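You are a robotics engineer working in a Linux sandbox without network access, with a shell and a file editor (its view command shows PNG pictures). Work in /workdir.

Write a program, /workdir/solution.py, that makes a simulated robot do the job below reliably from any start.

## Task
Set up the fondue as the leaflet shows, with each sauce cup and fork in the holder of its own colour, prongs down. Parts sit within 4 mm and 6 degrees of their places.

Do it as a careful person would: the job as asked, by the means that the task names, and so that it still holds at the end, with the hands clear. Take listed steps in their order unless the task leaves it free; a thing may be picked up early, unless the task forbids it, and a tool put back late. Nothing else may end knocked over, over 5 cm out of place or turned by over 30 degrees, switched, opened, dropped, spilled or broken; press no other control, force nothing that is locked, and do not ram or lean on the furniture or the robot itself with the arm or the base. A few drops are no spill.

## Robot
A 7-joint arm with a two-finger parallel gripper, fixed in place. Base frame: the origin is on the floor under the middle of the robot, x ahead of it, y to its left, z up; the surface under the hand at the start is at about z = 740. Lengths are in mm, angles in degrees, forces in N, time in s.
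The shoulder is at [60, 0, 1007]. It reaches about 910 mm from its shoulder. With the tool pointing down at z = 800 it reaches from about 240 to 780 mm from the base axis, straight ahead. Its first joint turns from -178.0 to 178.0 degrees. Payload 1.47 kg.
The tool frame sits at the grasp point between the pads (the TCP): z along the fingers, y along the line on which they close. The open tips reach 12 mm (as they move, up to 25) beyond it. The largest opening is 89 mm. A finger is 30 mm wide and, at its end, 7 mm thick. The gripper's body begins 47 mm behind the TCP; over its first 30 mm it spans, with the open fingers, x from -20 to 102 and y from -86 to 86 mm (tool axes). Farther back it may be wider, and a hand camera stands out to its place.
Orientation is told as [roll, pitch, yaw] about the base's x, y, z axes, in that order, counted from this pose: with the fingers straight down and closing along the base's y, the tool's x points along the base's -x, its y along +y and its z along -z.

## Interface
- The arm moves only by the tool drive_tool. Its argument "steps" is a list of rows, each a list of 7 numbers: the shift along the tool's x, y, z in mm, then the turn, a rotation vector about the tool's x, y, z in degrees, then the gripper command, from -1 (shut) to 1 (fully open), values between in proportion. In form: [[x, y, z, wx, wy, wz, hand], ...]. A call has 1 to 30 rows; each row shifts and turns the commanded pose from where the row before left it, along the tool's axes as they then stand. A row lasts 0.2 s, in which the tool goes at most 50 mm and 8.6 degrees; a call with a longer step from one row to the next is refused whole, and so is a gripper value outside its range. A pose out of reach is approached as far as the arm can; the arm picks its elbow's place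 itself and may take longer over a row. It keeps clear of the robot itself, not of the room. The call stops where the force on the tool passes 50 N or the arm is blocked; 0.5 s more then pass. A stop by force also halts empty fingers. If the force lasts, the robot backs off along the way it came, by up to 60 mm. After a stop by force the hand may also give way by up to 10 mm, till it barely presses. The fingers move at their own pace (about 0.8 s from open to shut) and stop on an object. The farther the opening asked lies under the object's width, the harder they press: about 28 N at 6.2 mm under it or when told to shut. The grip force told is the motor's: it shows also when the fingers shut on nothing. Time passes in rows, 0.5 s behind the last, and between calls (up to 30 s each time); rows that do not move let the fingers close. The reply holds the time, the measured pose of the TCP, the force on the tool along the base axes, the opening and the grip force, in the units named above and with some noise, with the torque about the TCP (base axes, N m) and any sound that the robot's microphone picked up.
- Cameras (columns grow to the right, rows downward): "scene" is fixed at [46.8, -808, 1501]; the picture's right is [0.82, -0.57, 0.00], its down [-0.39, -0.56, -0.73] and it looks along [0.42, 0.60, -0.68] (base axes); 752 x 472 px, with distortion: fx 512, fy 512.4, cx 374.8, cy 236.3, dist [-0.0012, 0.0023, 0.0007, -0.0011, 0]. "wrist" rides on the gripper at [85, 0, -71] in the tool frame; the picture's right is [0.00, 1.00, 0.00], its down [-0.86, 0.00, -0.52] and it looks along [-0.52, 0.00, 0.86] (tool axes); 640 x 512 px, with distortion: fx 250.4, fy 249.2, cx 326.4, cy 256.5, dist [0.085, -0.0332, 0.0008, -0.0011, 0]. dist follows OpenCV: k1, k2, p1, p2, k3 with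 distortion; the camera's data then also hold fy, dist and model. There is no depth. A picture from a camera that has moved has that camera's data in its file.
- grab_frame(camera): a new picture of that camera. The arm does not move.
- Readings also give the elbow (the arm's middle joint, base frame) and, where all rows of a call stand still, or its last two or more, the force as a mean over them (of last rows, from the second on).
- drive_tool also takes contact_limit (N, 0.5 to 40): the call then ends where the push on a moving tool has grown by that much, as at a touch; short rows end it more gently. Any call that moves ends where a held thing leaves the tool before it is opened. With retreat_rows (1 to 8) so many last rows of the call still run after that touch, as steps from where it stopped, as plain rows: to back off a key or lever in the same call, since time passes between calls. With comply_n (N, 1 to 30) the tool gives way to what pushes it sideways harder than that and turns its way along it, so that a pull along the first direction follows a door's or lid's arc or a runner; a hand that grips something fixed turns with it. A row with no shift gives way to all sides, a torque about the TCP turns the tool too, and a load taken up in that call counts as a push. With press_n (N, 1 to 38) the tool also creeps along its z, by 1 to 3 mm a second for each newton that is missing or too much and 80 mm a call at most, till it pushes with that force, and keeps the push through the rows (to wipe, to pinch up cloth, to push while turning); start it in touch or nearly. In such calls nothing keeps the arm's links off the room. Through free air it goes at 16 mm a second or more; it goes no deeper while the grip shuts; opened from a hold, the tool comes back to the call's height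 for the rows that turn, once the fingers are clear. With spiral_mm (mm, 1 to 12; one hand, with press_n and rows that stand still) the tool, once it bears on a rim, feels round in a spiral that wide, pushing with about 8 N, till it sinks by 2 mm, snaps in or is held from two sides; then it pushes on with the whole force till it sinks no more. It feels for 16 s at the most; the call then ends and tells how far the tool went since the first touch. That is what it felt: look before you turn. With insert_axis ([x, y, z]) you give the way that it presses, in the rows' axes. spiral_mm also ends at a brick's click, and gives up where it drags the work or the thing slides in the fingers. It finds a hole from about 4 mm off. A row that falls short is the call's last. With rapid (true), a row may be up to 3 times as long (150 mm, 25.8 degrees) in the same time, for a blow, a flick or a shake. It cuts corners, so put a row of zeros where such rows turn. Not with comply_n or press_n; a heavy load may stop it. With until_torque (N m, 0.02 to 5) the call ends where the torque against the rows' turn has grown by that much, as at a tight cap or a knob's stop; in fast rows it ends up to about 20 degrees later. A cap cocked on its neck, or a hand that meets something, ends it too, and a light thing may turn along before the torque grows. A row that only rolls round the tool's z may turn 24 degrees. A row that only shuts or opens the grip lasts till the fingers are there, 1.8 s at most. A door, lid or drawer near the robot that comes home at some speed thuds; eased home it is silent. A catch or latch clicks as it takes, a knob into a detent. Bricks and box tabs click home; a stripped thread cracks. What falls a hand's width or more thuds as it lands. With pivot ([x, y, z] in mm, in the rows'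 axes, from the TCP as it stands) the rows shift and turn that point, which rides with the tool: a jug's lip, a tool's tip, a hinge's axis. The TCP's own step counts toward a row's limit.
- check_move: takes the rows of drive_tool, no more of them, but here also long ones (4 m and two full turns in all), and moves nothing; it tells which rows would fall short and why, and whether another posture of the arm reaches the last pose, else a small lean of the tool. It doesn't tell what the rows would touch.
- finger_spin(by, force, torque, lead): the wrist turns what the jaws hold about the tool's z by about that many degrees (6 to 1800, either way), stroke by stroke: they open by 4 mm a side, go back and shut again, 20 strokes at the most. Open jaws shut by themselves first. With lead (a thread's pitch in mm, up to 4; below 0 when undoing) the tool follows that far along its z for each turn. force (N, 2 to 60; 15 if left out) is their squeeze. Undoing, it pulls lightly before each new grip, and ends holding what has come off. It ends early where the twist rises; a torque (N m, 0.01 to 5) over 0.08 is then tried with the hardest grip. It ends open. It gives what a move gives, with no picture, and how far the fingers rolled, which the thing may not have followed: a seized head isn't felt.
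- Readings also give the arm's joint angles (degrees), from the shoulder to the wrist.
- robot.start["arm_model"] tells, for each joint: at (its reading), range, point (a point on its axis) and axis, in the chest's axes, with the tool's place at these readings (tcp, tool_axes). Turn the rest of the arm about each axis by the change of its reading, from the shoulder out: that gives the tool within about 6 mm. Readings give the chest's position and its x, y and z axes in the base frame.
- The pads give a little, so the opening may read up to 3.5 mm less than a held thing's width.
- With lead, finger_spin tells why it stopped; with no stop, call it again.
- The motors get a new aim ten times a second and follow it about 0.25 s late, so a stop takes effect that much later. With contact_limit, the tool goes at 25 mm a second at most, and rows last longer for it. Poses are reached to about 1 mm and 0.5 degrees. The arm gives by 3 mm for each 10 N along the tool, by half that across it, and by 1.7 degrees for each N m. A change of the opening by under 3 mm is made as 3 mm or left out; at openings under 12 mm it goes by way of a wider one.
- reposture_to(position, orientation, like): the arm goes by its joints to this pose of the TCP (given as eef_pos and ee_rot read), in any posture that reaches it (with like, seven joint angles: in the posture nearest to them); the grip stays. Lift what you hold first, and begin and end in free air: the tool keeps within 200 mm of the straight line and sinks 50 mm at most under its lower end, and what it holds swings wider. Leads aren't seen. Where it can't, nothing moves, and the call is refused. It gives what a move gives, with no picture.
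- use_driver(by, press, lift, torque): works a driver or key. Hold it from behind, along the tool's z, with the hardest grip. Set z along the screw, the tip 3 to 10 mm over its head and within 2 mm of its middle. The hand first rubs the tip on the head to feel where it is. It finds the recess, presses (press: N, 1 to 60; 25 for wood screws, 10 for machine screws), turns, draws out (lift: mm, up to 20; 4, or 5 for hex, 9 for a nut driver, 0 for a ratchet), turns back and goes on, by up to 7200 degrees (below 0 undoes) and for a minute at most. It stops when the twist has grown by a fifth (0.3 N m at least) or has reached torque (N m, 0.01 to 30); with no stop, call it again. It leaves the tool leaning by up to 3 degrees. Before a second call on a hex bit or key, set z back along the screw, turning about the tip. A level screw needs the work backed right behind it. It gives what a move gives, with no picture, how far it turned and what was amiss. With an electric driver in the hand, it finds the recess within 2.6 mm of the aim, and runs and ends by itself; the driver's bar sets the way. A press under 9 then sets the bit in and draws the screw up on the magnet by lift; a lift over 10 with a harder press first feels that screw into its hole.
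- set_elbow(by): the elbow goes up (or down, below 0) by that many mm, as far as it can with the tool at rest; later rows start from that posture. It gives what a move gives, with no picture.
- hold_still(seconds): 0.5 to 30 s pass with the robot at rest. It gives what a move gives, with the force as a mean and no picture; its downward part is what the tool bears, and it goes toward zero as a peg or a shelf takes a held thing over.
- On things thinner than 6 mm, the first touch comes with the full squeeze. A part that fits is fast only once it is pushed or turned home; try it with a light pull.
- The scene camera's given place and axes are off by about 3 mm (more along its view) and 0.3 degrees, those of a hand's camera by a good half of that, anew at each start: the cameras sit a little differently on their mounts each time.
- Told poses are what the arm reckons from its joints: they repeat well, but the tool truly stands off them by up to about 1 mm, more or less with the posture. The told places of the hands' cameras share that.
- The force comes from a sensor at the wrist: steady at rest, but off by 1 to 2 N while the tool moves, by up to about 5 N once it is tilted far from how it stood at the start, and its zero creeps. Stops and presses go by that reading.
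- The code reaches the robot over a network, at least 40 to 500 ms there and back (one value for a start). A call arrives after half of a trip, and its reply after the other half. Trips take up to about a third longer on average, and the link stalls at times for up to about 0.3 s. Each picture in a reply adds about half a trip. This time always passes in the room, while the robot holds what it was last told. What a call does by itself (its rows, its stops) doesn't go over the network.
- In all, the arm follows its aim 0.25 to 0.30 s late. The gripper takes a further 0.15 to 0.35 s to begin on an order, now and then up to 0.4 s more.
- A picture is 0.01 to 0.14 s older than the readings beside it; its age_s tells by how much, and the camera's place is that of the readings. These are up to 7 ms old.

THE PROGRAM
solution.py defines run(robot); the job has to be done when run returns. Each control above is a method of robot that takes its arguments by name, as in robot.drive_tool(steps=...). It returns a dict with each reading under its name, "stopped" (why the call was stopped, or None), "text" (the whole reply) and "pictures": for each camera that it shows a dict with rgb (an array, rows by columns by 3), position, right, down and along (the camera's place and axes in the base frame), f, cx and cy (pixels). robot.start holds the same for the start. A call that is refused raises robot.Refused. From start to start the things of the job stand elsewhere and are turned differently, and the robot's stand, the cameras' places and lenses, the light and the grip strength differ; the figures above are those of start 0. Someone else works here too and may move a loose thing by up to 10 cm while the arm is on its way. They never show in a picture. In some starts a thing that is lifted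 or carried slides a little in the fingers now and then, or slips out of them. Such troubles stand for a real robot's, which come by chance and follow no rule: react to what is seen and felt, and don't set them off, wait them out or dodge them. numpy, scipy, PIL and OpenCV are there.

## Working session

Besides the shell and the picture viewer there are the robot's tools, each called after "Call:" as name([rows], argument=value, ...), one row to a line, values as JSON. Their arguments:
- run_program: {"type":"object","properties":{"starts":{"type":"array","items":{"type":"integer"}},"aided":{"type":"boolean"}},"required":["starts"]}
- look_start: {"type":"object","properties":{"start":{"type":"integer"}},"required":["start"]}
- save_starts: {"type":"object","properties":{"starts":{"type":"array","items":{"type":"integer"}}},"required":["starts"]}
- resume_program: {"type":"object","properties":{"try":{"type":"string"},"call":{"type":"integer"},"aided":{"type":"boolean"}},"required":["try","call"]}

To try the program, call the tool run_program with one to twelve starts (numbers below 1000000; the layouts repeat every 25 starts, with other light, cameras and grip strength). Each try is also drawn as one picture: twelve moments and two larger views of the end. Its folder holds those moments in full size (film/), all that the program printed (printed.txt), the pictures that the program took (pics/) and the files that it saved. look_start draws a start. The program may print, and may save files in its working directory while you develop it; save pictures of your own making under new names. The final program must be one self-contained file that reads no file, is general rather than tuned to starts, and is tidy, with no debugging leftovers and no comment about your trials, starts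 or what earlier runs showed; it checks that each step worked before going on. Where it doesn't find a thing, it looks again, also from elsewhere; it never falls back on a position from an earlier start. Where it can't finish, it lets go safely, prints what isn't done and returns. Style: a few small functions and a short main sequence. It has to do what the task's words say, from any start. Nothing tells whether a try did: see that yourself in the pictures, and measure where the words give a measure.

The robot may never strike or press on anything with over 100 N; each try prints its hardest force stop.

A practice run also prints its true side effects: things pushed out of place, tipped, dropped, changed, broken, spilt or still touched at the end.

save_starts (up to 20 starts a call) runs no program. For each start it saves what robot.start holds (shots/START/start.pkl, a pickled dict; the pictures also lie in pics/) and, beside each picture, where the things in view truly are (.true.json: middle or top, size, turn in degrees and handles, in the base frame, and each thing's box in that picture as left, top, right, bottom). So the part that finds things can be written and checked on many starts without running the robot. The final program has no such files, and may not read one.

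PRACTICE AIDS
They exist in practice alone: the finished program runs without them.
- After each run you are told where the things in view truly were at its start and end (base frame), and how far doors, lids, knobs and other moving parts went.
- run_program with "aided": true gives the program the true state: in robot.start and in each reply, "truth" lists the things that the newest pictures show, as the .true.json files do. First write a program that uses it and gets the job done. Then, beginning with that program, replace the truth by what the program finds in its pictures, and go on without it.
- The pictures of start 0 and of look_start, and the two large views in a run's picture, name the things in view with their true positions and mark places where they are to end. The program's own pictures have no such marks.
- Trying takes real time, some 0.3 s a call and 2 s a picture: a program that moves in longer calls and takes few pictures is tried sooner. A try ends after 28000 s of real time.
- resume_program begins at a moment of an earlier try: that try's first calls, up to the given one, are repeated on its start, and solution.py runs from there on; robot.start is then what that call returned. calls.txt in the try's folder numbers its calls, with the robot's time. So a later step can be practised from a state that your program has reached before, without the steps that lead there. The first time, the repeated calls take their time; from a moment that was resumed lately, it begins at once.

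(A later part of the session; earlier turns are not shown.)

```bash
cd /workdir && cat src/a_base.py src/b_shapes.py src/c_arm.py
```

```text
"""Sets up the fondue as its leaflet shows. Lengths are in mm, angles in degrees, poses are 4x4."""
from contextlib import suppress
from dataclasses import dataclass
from itertools import islice, product
from operator import itemgetter

import cv2
import numpy as np
from scipy.spatial import KDTree
from scipy.spatial.transform import Rotation

TABLE = 740.0
first, last = itemgetter(0), itemgetter(-1)


class Trouble(Exception):
    """A step did not go as planned."""


# ---------------------------------------------------------------- geometry

def shift(x=0.0, y=0.0, z=0.0):
    pose = np.eye(4)
    pose[:3, 3] = x, y, z
    return pose


def turn(x=0.0, y=0.0, z=0.0):
    pose = np.eye(4)
    pose[:3, :3] = cv2.Rodrigues(np.radians([x, y, z], dtype=float))[0]
    return pose


def inv(pose):
    return np.linalg.inv(pose)


def put(pose, points):
    """Points given in a frame, as they lie when that frame has this pose (or each of several)."""
    moved = np.asarray(points, float) @ np.swapaxes(pose[..., :3, :3], -1, -2)
    return moved + (pose[:3, 3] if pose.ndim == 2 else pose[:, None, :3, 3])


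def unit(vectors):
    return vectors / np.maximum(np.linalg.norm(vectors, axis=-1, keepdims=True), 1e-9)


def rotvec(pose):
    return Rotation.from_matrix(pose[:3, :3]).as_rotvec(degrees=True)


def polar(radius, angle):
    return radius * np.cos(np.radians(angle)), radius * np.sin(np.radians(angle))


def bearing(vector):
    return np.degrees(np.arctan2(vector[1], vector[0]))


def wrap(angle, period=360):
    return (angle + period / 2) % period - period / 2


def gap(a, b):
    return np.linalg.norm(a[:3, 3] - b[:3, 3])


def lean(pose):
    return np.degrees(np.arccos(np.clip(pose[..., 2, 2], -1, 1)))


def circle(z, radius, at=(0, 0), count=24):
    x, y = polar(radius, np.arange(count) * 360 / count)
    return np.c_[x + at[0], y + at[1], np.full(count, z)]


def lattice(xs, ys, zs):
    return np.stack(np.meshgrid(xs, ys, zs, indexing="ij"), -1).reshape(-1, 3).astype(float)


DOWN = turn(y=180)


# ---------------------------------------------------------------- what things look like

# hue and its tolerance, least and most saturation, least and most brightness (1 is the picture's median)
COLOURS = {"blue": (222, 30, 0.25, 2, 0.1, 9), "green": (120, 50, 0.2, 2, 0.1, 9), "red": (1, 10, 0.4, 2, 0.1, 9),
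           "orange": (15, 9, 0.35, 2, 0.4, 9), "yellow": (42, 10, 0.6, 2, 0.2, 9), "brass": (39, 13, 0.58, 2, 0.2, 9),
           "stone": (0, 999, -1, 0.27, 0.25, 9), "steel": (0, 999, -1, 0.27, 0.25, 9), "white": (0, 999, -1, 0.24, 0.7, 9),
           "iron": (0, 999, -1, 0.68, -1, 0.65), "slim iron": (0, 999, -1, 0.68, -1, 0.75), "gel": (200, 18.5, 0.15, 2, 0.3, 9)}


class Shape:
    """Edges, colours and bulk of a thing in its own frame, whose z points up from the middle of its foot."""

    def __init__(self, doubles=(), most_lean=180):
        self.edges, self.walls, self.bulk, self.coats = np.zeros((0, 12)), np.zeros((0, 6)), np.zeros((0, 3)), []
        self.doubles = doubles  # poses in which it looks nearly the same
        self.most_lean = most_lean  # it does not come to rest leaning by more

    def rims(self, z, *radii, at=(0, 0), up=1, out=0):
        """Adds circular edges between a face that looks up (1) or down (-1) and a wall that looks out (1) or in (-1)."""
        for radius in radii:
            points = circle(z, radius, at, int(12 + radius / 2))
            outward = unit(points - [*at, z])
            faces = np.c_[np.tile([0, 0, up], (len(points), 1)), 0.4 * out * outward]
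            self.edges = np.r_[self.edges, np.c_[points, np.cross([0, 0, 1], outward), faces]]
        return self

    def turned(self, *profile, at=(0, 0)):
        """Adds a round wall through the given (z, radius) pairs."""
        for (z0, r0), (z1, r1) in zip(profile, profile[1:]):
            count = int(np.hypot(z1 - z0, r1 - r0) / 6) + 2
            for z, radius in np.linspace((z0, r0), (z1, r1), count):
                self.solid(circle(z, radius, at, int(radius) + 2))
            for z, radius in np.linspace((z0, r0), (z1, r1), count + 2)[1:-1]:
                self.walls = np.r_[self.walls, [[*at, z, radius, (r1 - r0) / (z1 - z0), side] for side in (-1, 1)]]
        return self

    def border(self, *corners):
        for a, b in zip(np.array(corners), np.array(corners[1:])):
            points = np.linspace(a, b, int(np.sqrt(np.linalg.norm(b - a))) + 2)[1:-1]
            self.edges = np.r_[self.edges, np.c_[points, np.tile([*unit(b - a), 0, 0, 1, 0, 0, -1], (len(points), 1))]]
        return self

    def solid(self, points):
        self.bulk = np.r_[self.bulk, points]
        return self

    def coat(self, colour, inside, outside, weight=1.0, up=0):
        """Adds points that show the colour (with up, only from above), and points around them that do not."""
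        self.coats.append((colour, np.vstack(inside), np.vstack(outside), up, weight))
        return self

    def middle(self):
        return np.array([0, 0, self.bulk[:, 2].max() / 2])

    def resting(self, tilt, spin=0):
        """The pose in which it touches a level surface at height zero, tilted so, with its middle over the origin."""
        pose = turn(y=-tilt) @ turn(z=spin) @ shift(*-self.middle())
        return shift(z=-put(pose, self.bulk)[:, 2].min()) @ pose

    def rests(self):
        """How it may come to rest: upright, on its side or upside down."""
        side = min(map(self.resting, range(86, 99, 2)), key=lambda pose: put(pose, self.middle())[2])
        return [pose for pose in (np.eye(4), side, self.resting(180)) if lean(pose) <= self.most_lean]

    def outline(self, eyes):
        """For each eye: points and directions of the edges and silhouettes, and which of them face it."""
        sight = unit(eyes[:, None] - self.edges[:, :3])
        facing = np.maximum(*(np.einsum("ijk,jk->ij", sight, face) for face in np.hsplit(self.edges[:, 6:], 2))) > 0.06
        x, y, z, radius, slope, side = self.walls.T
        ahead, aside, height = eyes[:, :1] - x, eyes[:, 1:2] - y, eyes[:, 2:] - z
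        cosine = (radius + slope * height) / np.hypot(ahead, aside)
        angle = np.arctan2(aside, ahead) + side * np.arccos(np.clip(cosine, -1, 1))
        c, s = np.cos(angle), np.sin(angle)
        walls = np.stack(np.broadcast_arrays(x + radius * c, y + radius * s, z, slope * c, slope * s, 1), -1)
        lines = np.concatenate([np.tile(self.edges[:, :6], (len(eyes), 1, 1)), walls], 1)
        return lines[..., :3], lines[..., 3:], np.c_[facing, abs(cosine) < 0.9]


def end_for_end(length):
    return shift(z=length) @ turn(x=180)


SLAB_TOP = 18
SOCKETS = [polar(65, angle) for angle in (0, 120, 240)]
HOLDERS = {"yellow": polar(111, -135), "blue": polar(111, 45), "red": polar(111, 135), "green": polar(111, -45)}
TUBES = {"blue": polar(126, 15), "yellow": polar(126, -100), "red": polar(126, 100), "green": polar(126, -15)}


def slab_shape():
    shape = Shape().rims(16, 144.6).rims(18.5, 30, 33.1).solid(circle(14, 143, count=120))
    for at in SOCKETS:
        shape.turned((18, 10), (39, 10), at=at).rims(39, 6.1, 10, at=at)
    for colour, at in HOLDERS.items():
        shape.solid(circle(21, 26, at)).rims(22.5, 23.3, 28, at=at)
        shape.coat(colour, [circle(22, 25.5, at, 8)], [circle(18, 14, at, 6)])
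    for colour, at in TUBES.items():
        shape.turned((18, 8.3), (87, 8.3), at=at).rims(86.7, 4.8, 8.3, at=at)
        shape.coat(colour, [lattice([at[0]], [at[1]], range(25, 90, 15))], [circle(18, 24, at, 3)])
    return shape.coat("stone", [circle(18, 85, count=9)], [circle(0, 165, count=12)])


def burner_shape():
    shape = Shape().turned((1, 29), (17, 29)).rims(17.4, 29.1, out=1).rims(16.6, 22.8).rims(0.6, 28.9, up=-1, out=1)
    return shape.coat("steel", [circle(15, 26, count=12), circle(6, 12, count=6)], [circle(z, 45, count=7) for z in (-4, 22)])


def tin_shape():
    shape = Shape([end_for_end(32)]).turned((0, 21.9), (31, 21.9)).solid(circle(33, 16)).solid(circle(33, 8))
    shape.rims(0.6, 21.7, up=-1, out=1).rims(30.9, 21.8, out=1).rims(32.9, 19.15)
    shape.coat("blue", [circle(32, 15, count=9), circle(5, 17, count=9)], [circle(z, 41, count=7) for z in (-6, 38)])
    return shape.coat("gel", [circle(33, 14, count=9)], [circle(38, 41, count=7)], up=1)


def crown_shape():
    shape = Shape([end_for_end(17)]).turned((0, 27), (13, 27)).solid(circle(17, 22)).solid(circle(17, 14))
    shape.rims(0.7, 26.9, up=-1, out=1).rims(17, 24.95).rims(17, 10.7, out=-1).rims(0, 23.3, up=-1)
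    around = [circle(-6, 45, count=7), circle(23, 45, count=7), circle(21, 4, count=2)]
    return shape.coat("brass", [circle(14, 22, count=9), circle(4, 24, count=7)], around)


def cup_shape(colour):
    shape = Shape().turned((8, 25), (35, 27.7)).rims(35.6, 27.9, out=1).rims(35.6, 24.7).rims(4.7, 24, up=-1, out=1)
    shape.rims(0.3, 22, up=-1, out=-1).solid(circle(0, 22))
    return shape.coat(colour, [circle(33, 24, count=12), circle(8, 18, count=6)], [circle(z, 47, count=7) for z in (-6, 42)])


def leg_shape():
    shape = Shape([end_for_end(105)], most_lean=130).turned((0, 5.7), (91, 5.7)).turned((94, 3.7), (103, 3.7))
    shape.turned((1, 5.7), (12, 5.7)).turned((95, 3.7), (104, 3.7)).rims(105, 2.3, out=1).rims(0.4, 5.8, up=-1, out=1)
    return shape.coat("slim iron", [lattice([0], [0], range(20, 101, 10))], [lattice([-11, 11], [-11, 11], [30, 60, 90, 120])])


def ring_shape():
    shape = Shape([turn(z=angle) for angle in range(-60, 60, 2) if abs(angle) > 4], most_lean=95).turned((1, 55.8), (15, 55.8))
    shape.solid(circle(15, 48, count=48)).rims(15.6, 47.1, 55.75).rims(1.4, 55.9, up=-1, out=1).rims(0.8, 47.2, up=-1, out=-1)
    for at in SOCKETS:
        shape.turned((1, 11.5), (15, 11.5), at=at).rims(15, 5.1, 11.5, at=at)
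    between_eyes = put(turn(z=60), circle(8, 71, count=3))
    shape.coat("iron", [circle(8, 51.5, count=18)], [circle(8, 33, count=9), put(turn(z=20), between_eyes), between_eyes])
    return shape.coat("iron", [circle(12, 71, count=3)], [between_eyes])


def pot_shape():
    shape = Shape([turn(z=angle) for angle in range(-90, 90, 2) if abs(angle) > 4]).turned((12, 60), (73, 61))
    shape.solid(circle(0, 46, count=48)).rims(74, 61.9, out=1).rims(74, 57.7).rims(11, 60, up=-1, out=1)
    for side in (-1, 1):
        shape.border((64 * side, -15.3, 63), (85.5 * side, -15.3, 63), (85.5 * side, 15.3, 63), (64 * side, 15.3, 63))
        shape.solid(lattice(np.arange(66, 87, 6.5) * side, range(-15, 16, 6), [54, 63]))
    shape.coat("orange", [circle(72, 60, count=18)], [circle(74, 45, count=9), circle(40, 100, count=9)])
    return shape.coat("orange", [lattice([-80, -68, 68, 80], [-10, 10], [63])], [lattice([-80, 80], [-24, 24], [63])])


def guard_shape():
    shape = Shape().turned((6.7, 64), (20, 27.5), (31, 27.5)).solid(circle(0, 55, count=48))
    shape.rims(6.7, 64.05, out=1).rims(31.1, 24.95)
    return shape.coat("steel", [circle(9, 57, count=12), circle(17, 38, count=6)], [circle(5, 76, count=12)])


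def fork_shape(colour):
    shape = Shape([end_for_end(356)], most_lean=130).solid(lattice([0], [0], range(0, 35, 4)))
    shape.turned((35, 1.8), (133, 1.8)).turned((138, 5.9), (215, 5.9)).turned((195, 5.9), (217, 5.9))
    shape.rims(220, 4.4, out=1).rims(138.5, 5.9, up=-1, out=1).rims(135, 4, up=-1, out=1)
    shape.coat(colour, [lattice([0], [0], range(139, 218, 6))],
               [lattice([0], [-14, 0, 14], [126, 229]), lattice([0], [-14, 14], [150, 177, 204])])
    return shape.coat("stone", [lattice([0], [0], range(40, 130, 9))], [lattice([0], [0], range(230, 320, 9))], 0.25)


def leaflet_shape():
    tilted = shift(z=4) @ turn(y=-60)
    shape = Shape().border(*put(tilted, [(300, -210, 0), (0, -210, 0), (0, 210, 0), (300, 210, 0), (300, -210, 0)]))
    shape.solid(put(tilted, lattice(range(0, 301, 10), range(-210, 211, 10), [0])))
    inside = [lattice([6], range(-180, 181, 40), [0]), lattice(range(10, 200, 40), [-203, 203], [0])]
    outside = [lattice([-14], range(-180, 181, 40), [0]), lattice(range(0, 30, 10), [-225, 225], [0])]
    return shape.coat("white", [put(tilted, np.vstack(inside))], [put(tilted, np.vstack(outside))])


def bowl_shape():
    shape = Shape().turned((0, 25), (34, 37.5)).rims(34, 37.5).solid(lattice(*[range(-18, 19, 6)] * 2, [50]))
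    return shape.coat("white", [circle(30, 11, count=9)], [circle(34, 35, count=9), circle(10, 60, count=9)])

# ---------------------------------------------------------------- the arm

class Chain:
    """Kinematics of the arm."""

    def __init__(self, start):
        model, chest = start["arm_model"], np.array(start["chest position"])
        self.zero = np.array(model["at"])
        self.low, self.high = np.array(model["range"]).T + [[8, 8, 8, 33, 8, 8, 15], [-8, -8, -8, -6, -8, -8, -15]]
        self.points, self.axes = np.array(model["point"]) + chest, unit(np.array(model["axis"]))
        self.tool = shift(*(chest + model["tcp"]))
        self.tool[:3, :3] = Rotation.from_matrix(np.array(model["tool_axes"]).T).as_matrix()
        self.wrist = put(inv(self.tool), self.points[5])

    def forward(self, joints):
        """The tool's pose, and a point and the direction of each joint's axis."""
        turns = Rotation.from_rotvec(self.axes * (joints - self.zero)[:, None], degrees=True).as_matrix()
        pose, points, axes = np.eye(4), np.zeros((7, 3)), np.zeros((7, 3))
        for i, (matrix, point) in enumerate(zip(turns, self.points)):
            points[i], axes[i] = put(pose, point), pose[:3, :3] @ self.axes[i]
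            pose[:3, 3] += pose[:3, :3] @ (point - matrix @ point)
            pose[:3, :3] = pose[:3, :3] @ matrix
        return pose @ self.tool, points, axes

    def solve(self, goal, joints, upright=0.0):
        """Joint angles near the given ones that reach the goal well inside their ranges, or None."""
        low, high = np.minimum(self.low, joints - 1), np.maximum(self.high, joints + 1)
        for step in range(30):
            pose, points, axes = self.forward(joints)
            error = np.r_[goal[:3, 3] - pose[:3, 3], 300 * np.radians(rotvec(goal @ inv(pose)))]
            if np.linalg.norm(error) < 1 and (abs(upright * joints[2]) < 2 or step > 20):
                return joints
            jacobian = np.r_[np.cross(axes, pose[:3, 3] - points).T, 300 * axes.T]
            inverse = jacobian.T @ np.linalg.inv(jacobian @ jacobian.T + 25 * np.eye(6))
            pull = np.radians([0, 0, -upright * joints[2] * (step < 20), 0, 0, 0, 0])
            change = np.degrees(inverse @ (error - jacobian @ pull) + pull)
            joints = np.clip(joints + change * 25 / max(25, abs(change).max()), low, high)
        return None

    def posture(self, goal):
        """Joint angles that reach the goal with the elbow up, or None."""
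        azimuth = bearing(goal[:3, 3] - self.points[0])
        roll = np.clip(wrap(azimuth - bearing(goal[:3, 1]) - 90), -160, 160)
        return self.solve(goal, np.array([azimuth, 15, 0, 100, 0, 65, roll]), 0.7)


def blend(a, b, share):
    pose = turn(*(share * rotvec(b @ inv(a)))) @ a
    pose[:3, 3] = a[:3, 3] + share * (b[:3, 3] - a[:3, 3])
    return pose


def between(a, b, step=40.0, angle=7.5):
    """Poses on the straight way from a to b."""
    count = int(np.ceil(max(1, gap(a, b) / step, np.linalg.norm(rotvec(b @ inv(a))) / angle)))
    return [blend(a, b, (index + 1) / count) for index in range(count)]


class Arm:
    """Drives the tool through poses in the base frame and keeps the latest readings."""

    def __init__(self, robot):
        self.robot, self.chain, self.grip = robot, Chain(robot.start), 1.0
        self.read(robot.start)
        self.aim = self.pose

    def read(self, reply):
        self.pose = shift(*reply["eef_pos"])
        self.pose[:3, :3] = Rotation.from_euler("xyz", reply["ee_rot"], degrees=True).as_matrix() @ DOWN[:3, :3]
        self.joints, self.opening = np.array(reply["joint angles"]), reply["opening"]
        self.stopped = reply["stopped"]
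        log("   read", reply["time_s"], self.pose[:3, 3], reply["ft_force"], self.opening, self.joints.round(), (self.stopped or "")[:70], SOUND(reply))  # DBG

    def follow(self, poses, **options):
        """Runs through the poses, one row each; tells whether the tool got to the last one."""
        for done in range(0, len(poses), 30):
            rows = []
            for pose in poses[done:done + 30]:
                step, self.aim = inv(self.aim) @ pose, pose
                rows.append([*map(float, step[:3, 3]), *map(float, rotvec(step)), self.grip])
            self.read(self.robot.drive_tool(steps=rows, **options))
            log("   off", len(rows), (self.pose - self.aim)[:3, 3], rotvec(self.pose @ inv(self.aim)))  # DBG
            if self.stopped or gap(self.aim, self.pose) > 6:
                self.aim = self.pose
                return False
        self.aim = blend(self.aim, self.pose, 0.6)
        return True

    def slide(self, goal, step=30.0, **options):
        return self.follow(between(self.aim, goal, step), **options)

    def lift(self, height):
        return height == 0 or self.slide(shift(z=height) @ self.aim, 12.0 if height < 60 else 25.0)

    def swing(self, goal):
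        """Goes by the joints to the goal, into the posture with the elbow up; tells whether there was such a way."""
        angles = Rotation.from_matrix(goal[:3, :3] @ DOWN[:3, :3]).as_euler("xyz", degrees=True)
        like = self.chain.posture(goal)
        try:
            self.read(self.robot.reposture_to(position=goal[:3, 3].tolist(), orientation=angles.tolist(), like=like.tolist()))
        except self.robot.Refused:
            log("NOTE refused", self.joints)  # DBG
            return False
        self.aim = goal if gap(goal, self.pose) < 3 else self.pose
        return True

    def raise_elbow(self):
        """Brings the elbow back up if it has drifted to the side."""
        if abs(self.joints[2]) > 30:
            with suppress(self.robot.Refused):
                self.read(self.robot.set_elbow(by=300))
            log("  elbow", self.joints.round())  # DBG

    def wait(self, seconds):
        self.read(self.robot.hold_still(seconds=seconds))

    def set_opening(self, width):
        self.grip = float(np.clip(width / 44.5 - 1, -1, 1))
        self.read(self.robot.drive_tool(steps=[[0, 0, 0, 0, 0, 0, self.grip]]))
```

```bash
cd /workdir && cat src/d_vision.py src/e_bench.py
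```

```text
# ---------------------------------------------------------------- seeing

FLAT, FREE = np.array([20, 20, 0, 0, 0, 10]), np.array([8, 8, 8, 10, 10, 10])
RANDOM = np.random.default_rng(0)


def hand_boxes(opening):
    """Middles and half sizes of boxes around the hand, in the tool frame and mirrored in y."""
    side, tip = opening / 2, finger_reach(opening)
    spans = np.array([[-15, 15, side, side + 8, tip - 22, tip], [-15, 15, side, side + 18, tip - 55, tip - 22],
                      [-16, 16, side, side + 42, tip - 100, tip - 55], [-22, 25, 0, 52, -85, -47],
                      [-40, 40, 0, 52, -150, -77], [20, 102, 0, 16, -102, -62], [-55, 0, 0, 22, -130, -85]])
    return spans.reshape(-1, 3, 2)


def finger_reach(opening):
    return np.sqrt(55 ** 2 - (opening / 2 - 9) ** 2) - 30


def camera_pose(picture):
    pose = shift(*picture["position"])
    pose[:3, :3] = Rotation.from_matrix(np.c_[picture["right"], picture["down"], picture["along"]]).as_matrix()
    return pose


class Optics:
    """What is known of the wrist camera: its told place on the hand, the error of that, and its colour cast."""

    def __init__(self, start, tool):
        self.place = inv(tool) @ camera_pose(start["pictures"]["wrist"])
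        self.error, self.balance = np.eye(4), np.ones(3)


class View:
    """One picture of the wrist camera."""

    def __init__(self, picture, optics, opening):
        self.lens, self.optics, self.told = picture, optics, camera_pose(picture)
        self.tool = self.told @ inv(optics.place)
        self.image = cv2.GaussianBlur(np.asarray(picture["rgb"], np.float32), (0, 0), 0.6)
        self.hand = np.full(self.image.shape[:2], 5000, np.float32)
        for box in hand_boxes(opening)[:4]:
            for side in (-1, 1):
                pixels = self.pixels(put(self.tool, lattice(*box) * [1, side, 1]))[0]
                cv2.fillConvexPoly(self.hand, cv2.convexHull(pixels.astype(np.int32)), 0)
        self.hand[:4] = self.hand[-4:] = self.hand[:, :4] = self.hand[:, -4:] = 0
        self.free, self.maps = self.hand, {}
        self.number = _N[0]  # DBG

    def pose(self):
        return self.told @ self.optics.error

    def pixels(self, points):
        """Where the points lie in the picture, and how far ahead of the camera."""
        x, y, depth = np.moveaxis(put(inv(self.pose()), points), -1, 0)
        x, y = x / np.maximum(depth, 1), y / np.maximum(depth, 1)
        square = np.minimum(x * x + y * y, 3)
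        k1, k2, p1, p2, k3 = self.lens["dist"]
        gain = 1 + square * (k1 + square * (k2 + square * k3)) + 2 * (p1 * y + p2 * x).clip(-0.1, 0.1)
        return np.stack([self.lens["f"] * (x * gain + p2 * square) + self.lens["cx"],
                         self.lens["fy"] * (y * gain + p1 * square) + self.lens["cy"]], -1), depth

    def hide(self, points, slack=8):
        """Takes what lies more than the slack behind these points as unseen."""
        pixels, depth = self.pixels(points)
        self.free = np.full_like(self.hand, 5000)
        shown = np.flatnonzero((depth > 20) & (abs(pixels - [320, 256]).max(1) < 350))
        for i in shown[np.argsort(-depth[shown])]:
            size = int(4.2 * self.lens["f"] / depth[i]) + 1
            cv2.circle(self.free, pixels[i].astype(int).tolist(), size, float(depth[i] + slack), -1)
        self.free = np.minimum(self.free, self.hand)

    def cells(self, pixels):
        return tuple(np.moveaxis(np.clip(pixels[..., ::-1] + 0.5, 0, np.array(self.free.shape) - 1).astype(int), -1, 0))

    def shows(self, pixels, depth):
        return (depth > 20) & (depth < self.free[self.cells(pixels)])

    def backdrop(self, name, value):
        """The brightness against which a colour is judged: iron is told by being darker than its surroundings."""
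        if name == "iron":
            return cv2.morphologyEx(value, cv2.MORPH_CLOSE, np.ones((45, 45)))
        if name == "slim iron":
            return cv2.medianBlur(np.where(self.hand > 0, value, 255).clip(0, 254).astype(np.uint8), 61)
        return np.median(value[self.hand > 0])

    def colour(self, name):
        """How well each pixel fits a colour, from 0 to 1. Metal is more purple than stone."""
        key = name, *self.optics.balance
        if key not in self.maps:
            balanced = (self.image * self.optics.balance).astype(np.float32)
            hue, saturation, value = cv2.split(cv2.cvtColor(balanced, cv2.COLOR_RGB2HSV))
            red, green, blue = cv2.split(cv2.GaussianBlur(balanced, (0, 0), 1.2))
            purple = (red + blue - 2 * green) / (green + 5)
            if name == "slim iron":
                value *= 1 - 4 * purple.clip(-0.02, 0.12) * (saturation < 0.55)
            value /= 1 + self.backdrop(name, value)
            middle, tolerance, pale, vivid, dark, bright = COLOURS[name]
            margin = np.minimum.reduce([(tolerance - abs(wrap(hue - middle))) / 5, (saturation - pale) / 0.1,
                                        (vivid - saturation) / 0.1, (value - dark) / 0.15, (bright - value) / 0.3])
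            share = np.clip(margin + 0.5, 0, 1)
            if name == "steel":
                share *= np.interp(purple, (0.02, 0.06), (0.4, 1))
            self.maps[key] = cv2.GaussianBlur(share, (0, 0), 1)
        return self.maps[key]

    def contour(self, shape, poses):
        """At each pose: the shape's edge points, their pixels, the edges' directions as complex numbers, and which show."""
        points, along, facing = shape.outline((inv(poses) @ self.pose())[:, :3, 3])
        pixels, depth = self.pixels(put(poses, points))
        direction = (self.pixels(put(poses, points + 0.1 * along))[0] - pixels) @ [1, 1j]
        return points, pixels, direction / (abs(direction) + 1e-9), facing & self.shows(pixels, depth)

    def alignment(self, shape, poses):
        """How well the picture's edges run along the shape's at each of the poses."""
        if "edges" not in self.maps:
            slope = ((cv2.Sobel(self.image, -1, 1, 0) + 1j * cv2.Sobel(self.image, -1, 0, 1)) ** 2).sum(2)
            slope /= abs(slope) + 1200
            self.maps["edges"] = cv2.GaussianBlur(slope.real, (0, 0), 1.5) - 1j * cv2.GaussianBlur(slope.imag, (0, 0), 1.5)
        _, pixels, direction, seen = self.contour(shape, poses)
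        return -((self.maps["edges"][self.cells(pixels)] * direction ** 2).real * seen).sum(1) / (seen.sum(1) + 15)

    def match(self, shape, pose, reach):
        """For the shape's visible edge points: the nearest edge within reach pixels, its normal and its strength."""
        *found, seen = self.contour(shape, pose[None])
        points, start, direction = (values[seen] for values in found)
        normal = np.c_[-direction.imag, direction.real]
        if not len(points):
            return points, start, normal, np.zeros(0)
        steps = np.arange(-reach - 1, reach + 1.1, 0.25)
        across = (start[:, None] + steps[:, None] * normal[:, None]).astype(np.float32)
        profile = cv2.remap(self.image, across[..., 0], across[..., 1], cv2.INTER_CUBIC, borderMode=cv2.BORDER_REPLICATE)
        change = np.linalg.norm(profile[:, 4:] - profile[:, :-4], axis=2)
        before, here, after, steps = change[:, :-2], change[:, 1:-1], change[:, 2:], steps[3:-3]
        peaks = here * (here >= before) * (here > after)
        best = np.arange(len(points)), (peaks * np.exp(-1.4 * (steps / reach) ** 2)).argmax(1)
        offset = steps[best[1]] + ((before - after) / np.minimum(before - 2 * here + after, -1e-3) / 8)[best].clip(-0.2, 0.2)
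        return points, start + offset[:, None] * normal, normal, peaks[best] ** 2 / (peaks[best] ** 2 + 36)


def coverage(views, colour, points, normal=0):
    """The share of the colour at the points (last but one axis), over the views that show them; a half if none does."""
    total = count = 0
    for view in views:
        pixels, depth = view.pixels(points)
        facing = np.sum((unit(view.told[:3, 3] - points[..., :1, :]) - 0.3 * normal) * normal, -1) >= 0
        seen = view.shows(pixels, depth) & facing
        total, count = total + (view.colour(colour)[view.cells(pixels)] * seen).mean(-1), count + seen.mean(-1)
    return (total + 0.2) / (count + 0.4)


def likeness(shape, views, poses, stride=1):
    """How well the shape's colours fit the views at each of the poses, up to 1."""
    contrasts = [coverage(views, colour, put(poses, inside[::stride]), up * poses[..., None, :3, 2])
                 - coverage(views, colour, put(poses, outside[::stride])) for colour, inside, outside, up, _ in shape.coats]
    return np.average(contrasts, 0, [last(coat) for coat in shape.coats])


def fit(shape, views, pose, spread, frame=None, reaches=(6, 4, 2, 2)):
    """Draws the pose onto the edges in the views; also gives the share of edges that agree.

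    spread tells how far it may shift along and turn about the frame's axes. Six more values free the camera's mount.
    """
    frame = shift(*put(pose, shape.middle())) if frame is None else frame
    optics, error, spread = views[0].optics, views[0].optics.error, np.r_[spread, np.zeros(12 - len(spread))]

    def moved(state):
        change = state * spread
        optics.error = error @ shift(*change[6:9]) @ turn(*change[9:])
        return frame @ shift(*change[:3]) @ turn(*change[3:6]) @ inv(frame) @ pose

    def misfit(state):
        trial = moved(state)
        return np.concatenate([((view.pixels(put(trial, points))[0] - edge) * normal).sum(1)
                               for view, (points, edge, normal, _) in zip(views, matches)])

    state = np.zeros(12)
    for reach in reaches:
        matches = [view.match(shape, moved(state), reach) for view in views]
        strength = np.concatenate([match[3] for match in matches])
        residual = misfit(state)
        slopes = np.array([100 * (misfit(state + step / 100) - residual) if step @ spread else 0 * residual
                           for step in np.eye(12)])
        for _ in range(4):
            weighted = slopes * strength / (1 + (residual / (0.25 * reach)) ** 2)
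            step = -np.linalg.solve(weighted @ slopes.T + np.eye(12), weighted @ residual + state)
            state, residual = state + step, residual + step @ slopes
    return moved(state), (strength * np.exp(-residual ** 2)).sum() / (len(strength) + 5)


def motions(states):
    """Poses from rows of shifts and rotation vectors."""
    poses = np.tile(np.eye(4), (len(states), 1, 1))
    poses[:, :3, :3], poses[:, :3, 3] = Rotation.from_rotvec(states[:, 3:], degrees=True).as_matrix(), states[:, :3]
    return poses


def climb(rate, states, step, breadth=250):
    """Breeds the states towards a high rating with ever smaller random steps, keeping unlike ones; the best come first."""
    scores = rate(states)
    for size in np.geomspace(1, 0.06, 12):
        order = np.argsort(-scores)
        niches = np.unique(states[order] // np.maximum(2 * step, 0.1), axis=0, return_index=True)[1]
        best = order[np.sort(niches)[:int(breadth * (0.1 + size ** 2))]]
        trials = np.repeat(states[best], 6, axis=0)
        trials += RANDOM.normal(0, size, trials.shape) * step
        states, scores = np.r_[states[best], trials], np.r_[scores[best], rate(trials)]
    return states[np.argsort(-scores)]


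def rating(shape, views, poses):
    return np.mean([view.alignment(shape, poses) for view in views], 0) + 0.3 * likeness(shape, views, poses)


def scored(shape, views, pose, spread, *options):
    """The fitted pose, and how well its edges and colours agree with the views."""
    pose, agreement = fit(shape, views, pose, spread, *options)
    return pose, agreement * likeness(shape, views, pose) * (lean(pose) <= shape.most_lean)


def settle(shape, views, pose, spread, frame=None):
    """The best pose within the spread of a guess, and its score."""
    frame = shift(*put(pose, shape.middle())) if frame is None else frame

    def poses(states):
        return frame @ motions(states * spread) @ inv(frame) @ pose

    states = RANDOM.normal(0, 1, (600, 6)) * RANDOM.uniform(0, 1.5, (600, 1))
    states = climb(lambda trials: rating(shape, views, poses(trials)) - 0.01 * (trials ** 2).sum(1), states, 0.5, 100)
    return scored(shape, views, poses(states[:1])[0], np.minimum(spread, 2), frame, (3, 2, 2))


def or_double(shape, views, pose, score, factor, spread, frame=None):
    """The pose and its score, unless a look-alike pose that is not upside down fits better by the factor."""
    poses = np.array([pose @ double for double in shape.doubles if lean(pose @ double) < 130])
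    if len(poses):
        double, rival = settle(shape, views, poses[rating(shape, views, poses).argmax()], spread, frame)
        if rival > factor * score:
            return double, rival
    return pose, score


def best_of(shape, views, poses, spread, taken):
    """Fits the first few poses that lie apart from each other and from the taken points; gives the best and its score."""
    def middles(poses):
        return put(poses, shape.middle()[None])

    def free(poses):
        return (np.linalg.norm(middles(poses) - taken, axis=2) > 11).all(1)

    found, poses = [(poses[0], 0)], poses[free(poses) & (lean(poses) <= shape.most_lean)]
    while len(found) < 12 and len(poses):
        found.append(scored(shape, views, poses[0], spread))
        apart = np.linalg.norm(middles(poses) - middles(poses[:1]), axis=2)[:, 0] > 3 * len(found)
        poses = poses[apart | (poses[:, :3, 2] @ poses[0, :3, 2] < 0.9)]
    found.append(settle(shape, views, max(found, key=last)[0], spread / 2))
    found.append(or_double(shape, views, *max(found, key=last), 1.05, spread / 4))
    return max(((pose, score * free(pose[None])[0]) for pose, score in found), key=last)


def search_level(shape, views, rest, middle, reach):
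    """Likely poses of a shape that rests as given within reach of a point, the best first."""
    rest = shift(*-put(rest, shape.coats[0][1].mean(0))[:2]) @ rest
    states = RANDOM.uniform(-1, 1, (int(reach ** 2 / 7), 6)) * [reach, reach, 0, 0, 0, 180] + [*middle[:2], 0, 0, 0, 0]
    states = states[(np.hypot(*(states[:, :2] - middle[:2]).T) < reach) & (abs(np.hypot(*states[:, :2].T) - 570) < 380)]
    states = states[np.argsort(-likeness(shape, views, motions(states) @ rest, 4))[:3000]]
    states = climb(lambda trials: likeness(shape, views, motions(trials) @ rest), states, np.array([10, 10, 0, 0, 0, 30]))
    poses = motions(np.vstack([states + [0, 0, 0, 0, 0, angle] for angle in range(0, 360, 30)])) @ rest
    return poses[np.argsort(-likeness(shape, views, poses))]


def search_fallen(shape, views, middle, reach):
    """Likely poses of a shape that lies anyhow within reach of a point, the best first."""
    colour, inside = shape.coats[0][:2]
    pivot, count = shift(*-inside.mean(0)), 20000
    spots = RANDOM.uniform([-1, -1, 0], 1, (15 * count, 3)) ** [1, 1, 3] * [reach, reach, 220] + [*middle[:2], TABLE + 3]
    spots = spots[np.argsort(-coverage(views, colour, spots[:, None]))[:2000]]
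    spins = Rotation.from_quat(RANDOM.normal(size=(count, 4)))
    places = RANDOM.choice(spots, count) - spins.apply(put(pivot, RANDOM.choice(inside, count)))
    states = np.c_[places, spins.as_rotvec(degrees=True)]

    def sunk(trials):
        return np.maximum(TABLE - 2 - put(motions(trials) @ pivot, shape.bulk[::7])[..., 2].min(1), 0) / 50

    step = np.array([6, 6, 6, 15, 15, 15])
    states = climb(lambda trials: likeness(shape, views, motions(trials) @ pivot) - sunk(trials), states, 2 * step)
    states = np.r_[states, turned_over(states)]
    return motions(climb(lambda trials: rating(shape, views, motions(trials) @ pivot) - sunk(trials), states, step)) @ pivot


def turned_over(states):
    spins = Rotation.from_rotvec(states[:, 3:], degrees=True) * Rotation.from_rotvec([np.pi, 0, 0])
    return np.c_[states[:, :3], spins.as_rotvec(degrees=True)]


# ---------------------------------------------------------------- the things on the table

CROSS_PLAY = (2.5, 0.5, 1.5, 0.1, 4, 0.1)  # of a rod that is held across


@dataclass(eq=False)
class Thing:
    name: str
    shape: Shape
    seat: np.ndarray = None  # where it belongs, in the slab's frame
    depth: float = 0  # it is in its seat when it stops less than this above it
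    width: float = 0  # between the fingers
    grips: list = ()  # tool poses in its own frame, the best first
    rescue: list = ()  # more of them, for when it has fallen
    period: int = 15  # it is the same after a turn by this much
    play: tuple = (2.5, 0.7, 3.5, 1.5, 3, 1.5)  # how it may shift and turn in the fingers
    rest: np.ndarray = None  # how it is laid out, if not upright on the table
    mount: np.ndarray = None  # bulk of what it is laid out in
    tippy: bool = False  # it leans in its seat unless it is let go just right
    tolerance: float = 3.8  # how far its middle may show off its place
    slant: float = 4.5  # how far it may show leaning there
    berth: np.ndarray = None  # its mount, where it was found
    pose: np.ndarray = None
    spare: float = 22  # how much wider than the thing the fingers open
    tried: tuple = ()  # tool poses by which it was to be taken
    done: bool = False  # it was in its seat when last seen

    def middle(self):
        return put(self.pose, self.shape.middle())


def grips(width, low, pitches=(0, 20, 35, -20, 45, -35), sides=(0,), turns=(0,)):
    """Tool poses whose finger tips come down to the height low, about the axis or on a wall to its side."""
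    poses = []
    for pitch, angle, side in product(pitches, turns, sides):
        slant = np.sin(np.radians(pitch))
        tips = turn(z=angle + 180 * (side < 0)) @ shift(-9 * (slant if side else np.sign(slant)), side, low + 15 * abs(slant))
        poses.append(tips @ turn(y=pitch) @ shift(z=finger_reach(width)) @ DOWN)
    return poses


def cross_grips(heights, pitches, depths):
    """Tool poses across a rod at the given heights, with the fingers' corners reaching past its axis by the depths."""
    return [shift(np.sign(pitch) * (15 * abs(np.cos(np.radians(pitch))) - depth), 0, height) @ turn(y=pitch)
            @ shift(z=finger_reach(12)) @ DOWN for height, depth, pitch in product(heights, depths, pitches)]


def round_part(name, shape, seat, depth, width, low, **more):
    """A part that is taken across its width, also when it lies on its side or upside down."""
    rescue = [inv(rest) @ grip for rest in shape.rests()[1:]
              for grip in grips(width, max(put(rest, shape.middle())[2] - 14, 3), (60, 50, -35, 35, 0), turns=(0, 180))]
    return Thing(name, shape, seat, depth, width, grips(width, low), rescue, **more)


def fondue_parts():
    """The parts in the leaflet's order."""
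    block, across = lattice(range(-25, 26, 5), np.linspace(-22, 22, 10), [17]), range(-15, 16, 5)
    rack = np.r_[lattice([7], across, [194, 199, 204]), lattice([4], across, [50, 55, 60]),
                 lattice([-13.6], across, range(15, 206, 5))]
    leg_rescue = cross_grips((74, 55, 88, 30, 10), (60, 75, 45, 90, -60, -45, -90, 115, -115), (8, 4.5, 2.5, 0.6))
    fork_rescue = cross_grips((157, 180, 200, 143), (75, 90, 60, 105, -75, -90), (11, 4.5, 2.5))
    return [
        round_part("burner cup", burner_shape(), shift(z=18), 1.6, 57.6, 5.5, slant=2),
        round_part("fuel tin", tin_shape(), shift(z=22), 2.4, 43.5, 17),
        round_part("burner crown", crown_shape(), shift(z=40.5), 2.5, 53.6, 3.5),
        *(round_part(f"{colour} sauce cup", cup_shape(colour), shift(*at, 18), 1.8, 55.2, 16) for colour, at in HOLDERS.items()),
        *(Thing("iron leg", leg_shape(), shift(*at, 18), 8, 12, grips(12, 64), leg_rescue, play=(0.7, 0.3, 3, 0.2, 0.3, 0.2),
                rest=shift(z=6), mount=block) for at in SOCKETS),
        Thing("pot ring", ring_shape(), shift(z=109.7), 2.5, 10.4, grips(10, 2.5, (0, 10, -10), (50, -50), (90, 70, 110)),
              grips(10, 2.5, (0, 25, -25, 40, -40), (50, -50), (90, 60, 120)), period=120),
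        Thing("fondue pot", pot_shape(), shift(z=120) @ turn(z=90), 1.8, 6.7,
              grips(7, 44, (0, 15, -15, 30), (58.5, -58.5), (0, 25, -25, 45, -45)),
              grips(7, 55, (0, 25, -25, 45, -45), (58.5, -58.5), (0, 30, -30, 60, -60, 90)), period=180),
        Thing("splash guard", guard_shape(), shift(z=188.7), 1.8, 55.2, grips(55, 20.5), tolerance=2.8),
        *(Thing(f"{colour} fondue fork", fork_shape(colour), shift(*at, 18), 8, 11.5, cross_grips([157], (75, 90), [11]),
                fork_rescue, play=CROSS_PLAY, rest=shift(z=22) @ turn(y=-90), mount=rack, tippy=True, slant=2.6)
          for colour, at in TUBES.items())]


class Ground:
    """Height map of the table and of what stands on it."""

    def __init__(self, points):
        self.heights = {0: np.full((1100, 1100), TABLE, np.float32)}
        np.maximum.at(self.heights[0], self.cells(points), points[:, 2])

    @staticmethod
    def cells(points):
        return tuple(np.moveaxis(points[..., :2] / 2 + 550, -1, 0).astype(int).clip(0, 1099))

    def rise(self, points, margin):
        """How far the points have to go up to clear everything within the margin around them."""
        if margin not in self.heights:
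            disc = cv2.getStructuringElement(cv2.MORPH_ELLIPSE, (margin + 1, margin + 1))
            self.heights[margin] = cv2.dilate(self.heights[0], disc)
        return (self.heights[margin][self.cells(points)] - points[..., 2]).max(-1)


class Bench:
    """The robot, and what it knows of the table."""

    def __init__(self, robot):
        self.robot, self.arm = robot, Arm(robot)
        self.optics = Optics(robot.start, self.arm.pose)
        self.slab, self.parts = Thing("slab", slab_shape()), fondue_parts()
        self.others = [Thing("leaflet", leaflet_shape()), Thing("bowl", bowl_shape())]
        self.base = np.vstack([circle(1050, radius, self.arm.chain.points[0], 90) for radius in range(10, 110, 10)])
        self.held = self.grip = self.first_grip = self.from_table = None

    def known(self, without=None):
        things = [self.slab, *self.others, *self.parts]
        return [thing for thing in things if thing.pose is not None and thing is not without]

    def bulk(self, without=None):
        return np.vstack([np.zeros((0, 3)), *(put(thing.pose, thing.shape.bulk) for thing in self.known(without))])

    def obstacles(self, without=None):
        points = [self.base, self.bulk(without), *(part.berth for part in self.parts if part.berth is not None)]
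        if self.slab.pose is not None:
            points += [put(self.slab.pose, circle(SLAB_TOP, radius, count=150)) for radius in range(0, 144, 6)]
        return np.vstack(points)

    def ground(self, without=None):
        return Ground(self.obstacles(without))

    def look(self):
        reply = self.robot.grab_frame(camera="wrist")
        TRUTH(reply)  # DBG
        return View(reply["pictures"]["wrist"], self.optics, self.arm.opening)
```

```bash
cd /workdir && cat src/f_plan.py src/dbg.py
```

```text
# ---------------------------------------------------------------- planning

CLEARANCE = 22
BALL = np.vstack([circle(55 * np.sin(angle), 55 * np.cos(angle), count=12) for angle in (-1.1, -0.4, 0.4, 1.1)])
BENDS = [(0, 0), *product((-150, -90, -40, 40, 90, 150), (0,)), *product((-70, 0, 70), (-60, 60))]
TIMINGS = ((0, 1), (0, 0.4), (0.3, 0.7), (0.65, 1))


def balls(middles):
    return (np.array(middles)[:, None] + BALL).reshape(-1, 3)


def hand_points(opening, spacing=9):
    half = np.vstack([lattice(*(np.linspace(a, b, int((b - a) / spacing) + 2) for a, b in box)) for box in hand_boxes(opening)])
    return np.r_[half, half * [1, -1, 1], balls(lattice([0], [0], [-190, -220, -250]))]


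def forearm_clear(chain, ground, joints):
    tool, pivots, _ = chain.forward(joints)
    spine = np.r_[np.linspace(pivots[3], pivots[5], 14), np.linspace(pivots[5], put(tool, [0, 0, -250]), 4)]
    return ground.rise(balls(spine), 14) < 0


def turns(bench, ground, part, pose, grip, period=None):
    """Yields a cost and a pose for each way to turn the part that leaves room and reach for this grip, roomy ones first."""
    chain, hand, options = bench.arm.chain, hand_points(part.width + part.spare), []
    for angle in range(0, 360, period or part.period):
        turned = pose @ turn(z=angle)
        tool = turned @ grip
        crowded = [ground.rise(put(tool, hand), margin) > 0 for margin in (min(4, part.spare // 2), 8, 14, 24)]
        if not crowded[0]:
            twist = abs(wrap(bearing(tool[:3, 1]) - bearing(tool[:3, 3]) + 90))
            folded = max(0, 300 - np.linalg.norm(put(tool, chain.wrist) - chain.points[0])) / 80
            options.append((np.dot(crowded, [0, 2, 1, 0.3]) + (twist / 150) ** 2 + (1 + tool[2, 2]) * 3 + folded, turned))
    for cost, turned in sorted(options, key=first):
        joints = chain.posture(turned @ grip)
        if joints is not None and forearm_clear(chain, ground, joints):
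            for lift, more in ((250, 0), (170, 0.2), (130, 0.6), (70, 1.5)):
                if chain.solve(shift(z=lift) @ turned @ grip, joints) is not None:
                    yield cost + more, turned
                    break


def laid_down(part, grip):
    """How the part can be put on a level surface with this grip: as near to upright as the hand allows. Rods are laid flat."""
    hand, across = put(grip, hand_points(part.width + part.spare, 22)), part.mount is not None and abs(grip[2, 2]) < 0.75
    poses = [part.shape.resting(tilt, -bearing(-grip[:3, 2])) for tilt in ([90] if across else [0, 18, 35, 65, 90, 180])]
    return next((pose for pose in poses if put(pose, hand)[:, 2].min() > 1), poses[-1])


def choose_grip(bench, part):
    """The untried grip that best suits both the part as it stands and its seat, or else the part alone, or None."""
    ground, best = bench.ground(without=part), (np.inf,)
    ranked = [*((min(0.4 * rank, 1.5), grip) for rank, grip in enumerate(part.grips)),
              *((6 + rank / 40, grip) for rank, grip in enumerate(part.rescue))]

    def best_turn(pose, grip, otherwise):
        options = ((cost, turned) for cost, turned in turns(bench, ground, part, pose, grip)
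                   if not any(np.allclose(turned @ grip, tool, atol=[[0.15, 0.15, 0.15, 6]]) for tool in part.tried))
        return min(islice(options, 3), key=first, default=(otherwise, None))

    for (part.spare, tight), (cost, grip) in product(((22, 0), (10, 4), (5, 9)), ranked):
        taking, turned = best_turn(part.pose, grip, np.inf) if cost + tight < best[0] else (np.inf, None)
        if cost + tight + taking < best[0]:
            placing = best_turn(bench.slab.pose @ part.seat, grip, 20 + lean(laid_down(part, grip)) / 9)[0]
            best = min(best, (cost + tight + taking + placing, turned, part.spare, grip), key=first)
    if best[0] == np.inf:
        return None
    _, part.pose, part.spare, grip = best
    log("  plan", part.name, best[0], [i for i, g in enumerate([*part.grips, *part.rescue]) if g is grip] + [part.spare] * (part.spare < 22))  # DBG
    part.tried += (part.pose @ grip,)
    return grip


def shoves(bench, part):
    """Yields a cost, and the tool's first and last pose, for each free way to push the part with shut fingers."""
    ground, hand, bulk = bench.ground(without=part), hand_points(0), put(part.pose, part.shape.bulk)
    stances = [*product((0, 180), (0, 7, -7)), *product((90, 270), (0, 14, -14))]
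    for angle, (spin, aside), height, length in product(range(0, 360, 90), stances, (2.5, 10), (30, 60, 100)):
        frame = shift(*part.middle()[:2], bulk[:, 2].min()) @ turn(z=bearing(part.pose[:3, 2]) + angle)
        points, way = put(inv(frame), bulk), np.array([frame @ shift(x) for x in np.linspace(0, length, 11)])
        tools = way @ shift(points[:, 0].min() - (16 if spin % 180 else 23), aside, height + finger_reach(0)) @ turn(z=spin) @ DOWN
        sunk, crowded = (np.mean(ground.rise(put(way, points)[:, :, None], margin) > 2, 1) for margin in (0, 30))
        if ground.rise(put(tools, hand), 4).max() < 0 and sunk.max() < sunk[0] + 0.03:
            astray = abs(put(inv(bench.slab.pose), way[-1, :3, 3])[0]) / 600
            yield crowded[-1] + astray + length / 1000 + abs(aside) / 100 + 0.2 * (angle % 180 > 0), tools[0], tools[-1]


def outfit(bench):
    """Points of the hand and of what it holds, in the tool's frame."""
    hand = hand_points(bench.arm.opening, 22)
    return hand if bench.held is None else np.r_[hand, put(inv(bench.grip), bench.held.shape.bulk[::2])]


def above(bench, ground, tool):
    """The tool pose, raised till the hand and its load are clear of everything."""
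    return shift(z=max(0, ground.rise(put(tool, outfit(bench)), 16) + CLEARANCE)) @ tool


def polar_form(pose):
    """Radius and azimuth of a tool pose, its heading from that azimuth, its roll and its pitch."""
    heading, roll, pitch = Rotation.from_matrix(pose[:3, :3] @ DOWN[:3, :3]).as_euler("ZXY", degrees=True)
    azimuth = bearing(pose[:3, 3])
    return np.array([np.hypot(*pose[:2, 3]), azimuth, (heading - azimuth) % 360, roll, pitch])


def curves(start, goal, step):
    """Yields ways of the tool from start to goal at height zero: bent to either side, and turning early, late or all along."""
    begin, change = polar_form(start), polar_form(goal) - polar_form(start)
    across, time = unit(np.cross([0, 0, 1], (goal - start)[:3, 3]))[:2], np.linspace(0, 1, 400)
    timings = [TIMINGS if abs(angle) > 20 else TIMINGS[:1] for angle in change[[2, 4]]]
    for (bow, wave), turning, tipping in product(BENDS, *timings):
        shares = [np.interp(time, timing, (0, 1)) for timing in ((0, 1), (0, 1), turning, tipping, tipping)]
        radius, azimuth, heading, roll, pitch = begin[:, None] + change[:, None] * shares
        places = np.c_[polar(radius, azimuth)] + np.outer(bow * np.sin(np.pi * time) + wave * np.sin(2 * np.pi * time), across)
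        angles = np.c_[azimuth + heading, roll, pitch]
        effort = np.r_[0, np.cumsum(np.linalg.norm(np.diff(np.c_[places / step, angles / 6], axis=0), axis=1))]
        rows = np.r_[np.searchsorted(effort, np.linspace(0, effort[-1], int(effort[-1]) + 2)[:-1]), -1]
        poses = np.tile(np.eye(4), (len(rows), 1, 1))
        poses[:, :2, 3] = places[rows]
        poses[:, :3, :3] = Rotation.from_euler("ZXY", angles[rows], degrees=True).as_matrix() @ DOWN[:3, :3]
        yield poses


def reaches(arm, ground, poses):
    """Whether the arm can follow the poses smoothly, with its forearm clear."""
    joints = arm.joints
    for pose in poses:
        before, joints = joints, arm.chain.solve(pose, joints)
        if joints is None or abs(joints - before).max() > 25 or not forearm_clear(arm.chain, ground, joints):
            return False
    log("  predict", joints.round())  # DBG
    return True


def route(bench, ground, tool):
    """Poses that take the hand to just above the tool pose, or None. A load is kept low and away from the table's edge."""
    start, goal, points, ways = bench.arm.aim, above(bench, ground, tool), outfit(bench), []
    step = 30 if bench.held is None else 20
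    for poses in curves(start, goal, step):
        heights, rows = ground.rise(put(poses, points), 16) + CLEARANCE, np.arange(len(poses))
        if bench.held is None:
            ramps = [end[2, 3] + np.linalg.norm(poses[:, :2, 3] - end[:2, 3], axis=1) for end in (start, goal)]
            heights = np.max([heights, np.linspace(start[2, 3], goal[2, 3], len(poses)), np.min(ramps, 0).clip(0, TABLE + 130)], 0)
        poses[:, 2, 3] = (heights - step * np.maximum(abs(rows - rows[:, None]) - 1, 0)).max(1)
        risky = bench.held is not None and put(inv(bench.slab.pose), poses[:, :3, 3])[:, 0] < -140
        ways.append((np.sum((poses[:, 2, 3] - TABLE) / 30 + 8 * risky), poses))
    for _, poses in sorted(ways, key=first)[:60]:
        way = [*between(start, poses[0], 0.7 * step), *poses, *between(poses[-1], goal, 0.7 * step)]
        if reaches(bench.arm, ground, [*way, *between(goal, tool)]):
            log("  route", len(way), "top", poses[:, 2, 3].max(), goal[:3, 3], polar_form(goal))  # DBG
            return way
    return None


def unwind(bench):
    """Brings the arm into its easy posture, high over the table."""
    arm = bench.arm
    log("NOTE unwind", arm.joints)  # DBG
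    arm.lift(max(0, 1100 - arm.aim[2, 3]))
    home = turn(z=bearing(arm.aim[:3, 3])) @ shift(450, 0, 1130) @ turn(z=180) @ DOWN
    if not arm.swing(home):
        arm.slide(home)
        arm.swing(home)


def travel(bench, *tools):
    """Takes the hand to just above the first of the tool poses to which there is a free way; gives its index."""
    ground = bench.ground(without=bench.held)
    bench.arm.raise_elbow()
    twisted = int(bench.held is None and abs(bench.arm.joints[2]) > 80)
    for unwound in (False, True)[twisted:]:
        if unwound:
            rise_clear(bench)
            unwind(bench)
        for index, tool in enumerate(tools):
            way = route(bench, ground, tool)
            if way is not None:
                if not bench.arm.follow(way):
                    raise Trouble("the arm was stopped on its way")
                return index
    raise Trouble("there is no free way for the arm")


def rise_clear(bench):
    bench.arm.lift(above(bench, bench.ground(without=bench.held), bench.arm.aim)[2, 3] - bench.arm.aim[2, 3])
np.set_printoptions(precision=1, suppress=True, linewidth=200)
_LOG = open("log.txt", "w")
_TRUTH = []
_N = [0]
_LAST = {}
_CUR = ["-", "-"]
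def log(*a):
    if a[0] == "PART": _CUR[:] = a[1], _CUR[0]
    print(*[round(float(x), 2) if isinstance(x, (float, np.floating)) else x for x in a], file=_LOG, flush=True)
def SOUND(reply):
    _LAST["time"] = reply["time_s"]
    if _LAST["time"] > LIMIT: raise SystemExit("too long")
    return " ".join(l for l in reply.get("text", "").split("\n") if "sound" in l.lower() or "thud" in l)[:80]
def TRUTH(reply):
    _N[0] += 1
    _TRUTH[:] = reply.get("truth", [])
    log("  look", _N[0])
    if _CUR[0].endswith(("fork", "guard")): log("  stand", _LAST["time"], *[(t["name"][:3], *t["centre"][:2], t["tilt"]) for t in _TRUTH if t["name"] in ("fondue pot", "splash guard") or "fork" in t["name"] and t["centre"][2] > 850])
    for t in _TRUTH:
        if "leg" in t["name"]: continue
        old = _LAST.get(t["name"])
        if old is not None and np.linalg.norm(np.subtract(old, t["centre"])) > 2.5 and _CUR[0] not in t["name"] and _CUR[1] not in t["name"]: log("NOTE moved", t["name"], old, t["centre"])
        _LAST[t["name"]] = t["centre"]
def _true(thing, c):
    T = [t for t in _TRUTH if thing.name in t["name"]]
    return min(T, key=lambda t: np.linalg.norm(c - t["centre"])) if T else None
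def _centre(thing, pose):
    h = {"slab": 88, "burner cup": 17.6, "fuel tin": 32.5, "burner crown": 17, "iron leg": 105, "pot ring": 16, "fondue pot": 74, "splash guard": 32}.get(thing.name, 220 if "fork" in thing.name else 36)
    return put(pose, [0, 0, h / 2])
def _off(thing, pose):
    c = _centre(thing, pose); t = _true(thing, c)
    if t is None: return None, None
    e = np.array(t["centre"], float)
    if "ring" in thing.name: e[:2] -= polar(10.5, t["yaw"] + 90)
    return c - e, t
def ERR(thing, pose):
    d, t = _off(thing, pose)
    return "" if t is None else f"err {d} tilt {lean(pose):.1f}/{t['tilt']}"
def SEATERR(bench, part):
    d, t = _off(part, bench.slab.pose @ part.seat)
    return "" if t is None else f"{-d} tilt {t['tilt']} yaw {wrap(t['yaw'] - bearing(bench.slab.pose[:3, 0])):.0f}"
def DUMP(bench, thing, views, middle, reach):
    import pickle
    with open("finds.pkl", "ab") as f:
        pickle.dump(dict(looks=[v.number for v in views], part=bench.parts.index(thing), middle=middle, reach=reach, truth=list(_TRUTH), joints=bench.arm.joints,
                         poses=[(t.pose, t.berth) for t in [bench.slab, *bench.others, *bench.parts]], error=bench.optics.error, balance=bench.optics.balance), f)
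def DRAW(view, thing, pose):
    import pickle
    with open("fits.pkl", "ab") as f:
        pickle.dump((_N[0], thing.name, pose, view.optics.error, view.optics.balance, view.told), f)
def FINISH(bench):
    if not _TRUTH: return
    bench.arm.wait(20); seen = []
    for station in ((10, 200, 370, 270, 80), (-40, 0, 440, 180, 18)):
        look_from(bench, bench.slab.pose, *station); seen += _TRUTH
    _TRUTH[:] = seen
    for t in seen:
        if "slab" in t["name"]: bench.slab.pose[:2, 3] = t["centre"][:2]; log("ENDTRUE")
    for part in bench.parts: log("END", part.name, SEATERR(bench, part))
LIMIT = 2400
```

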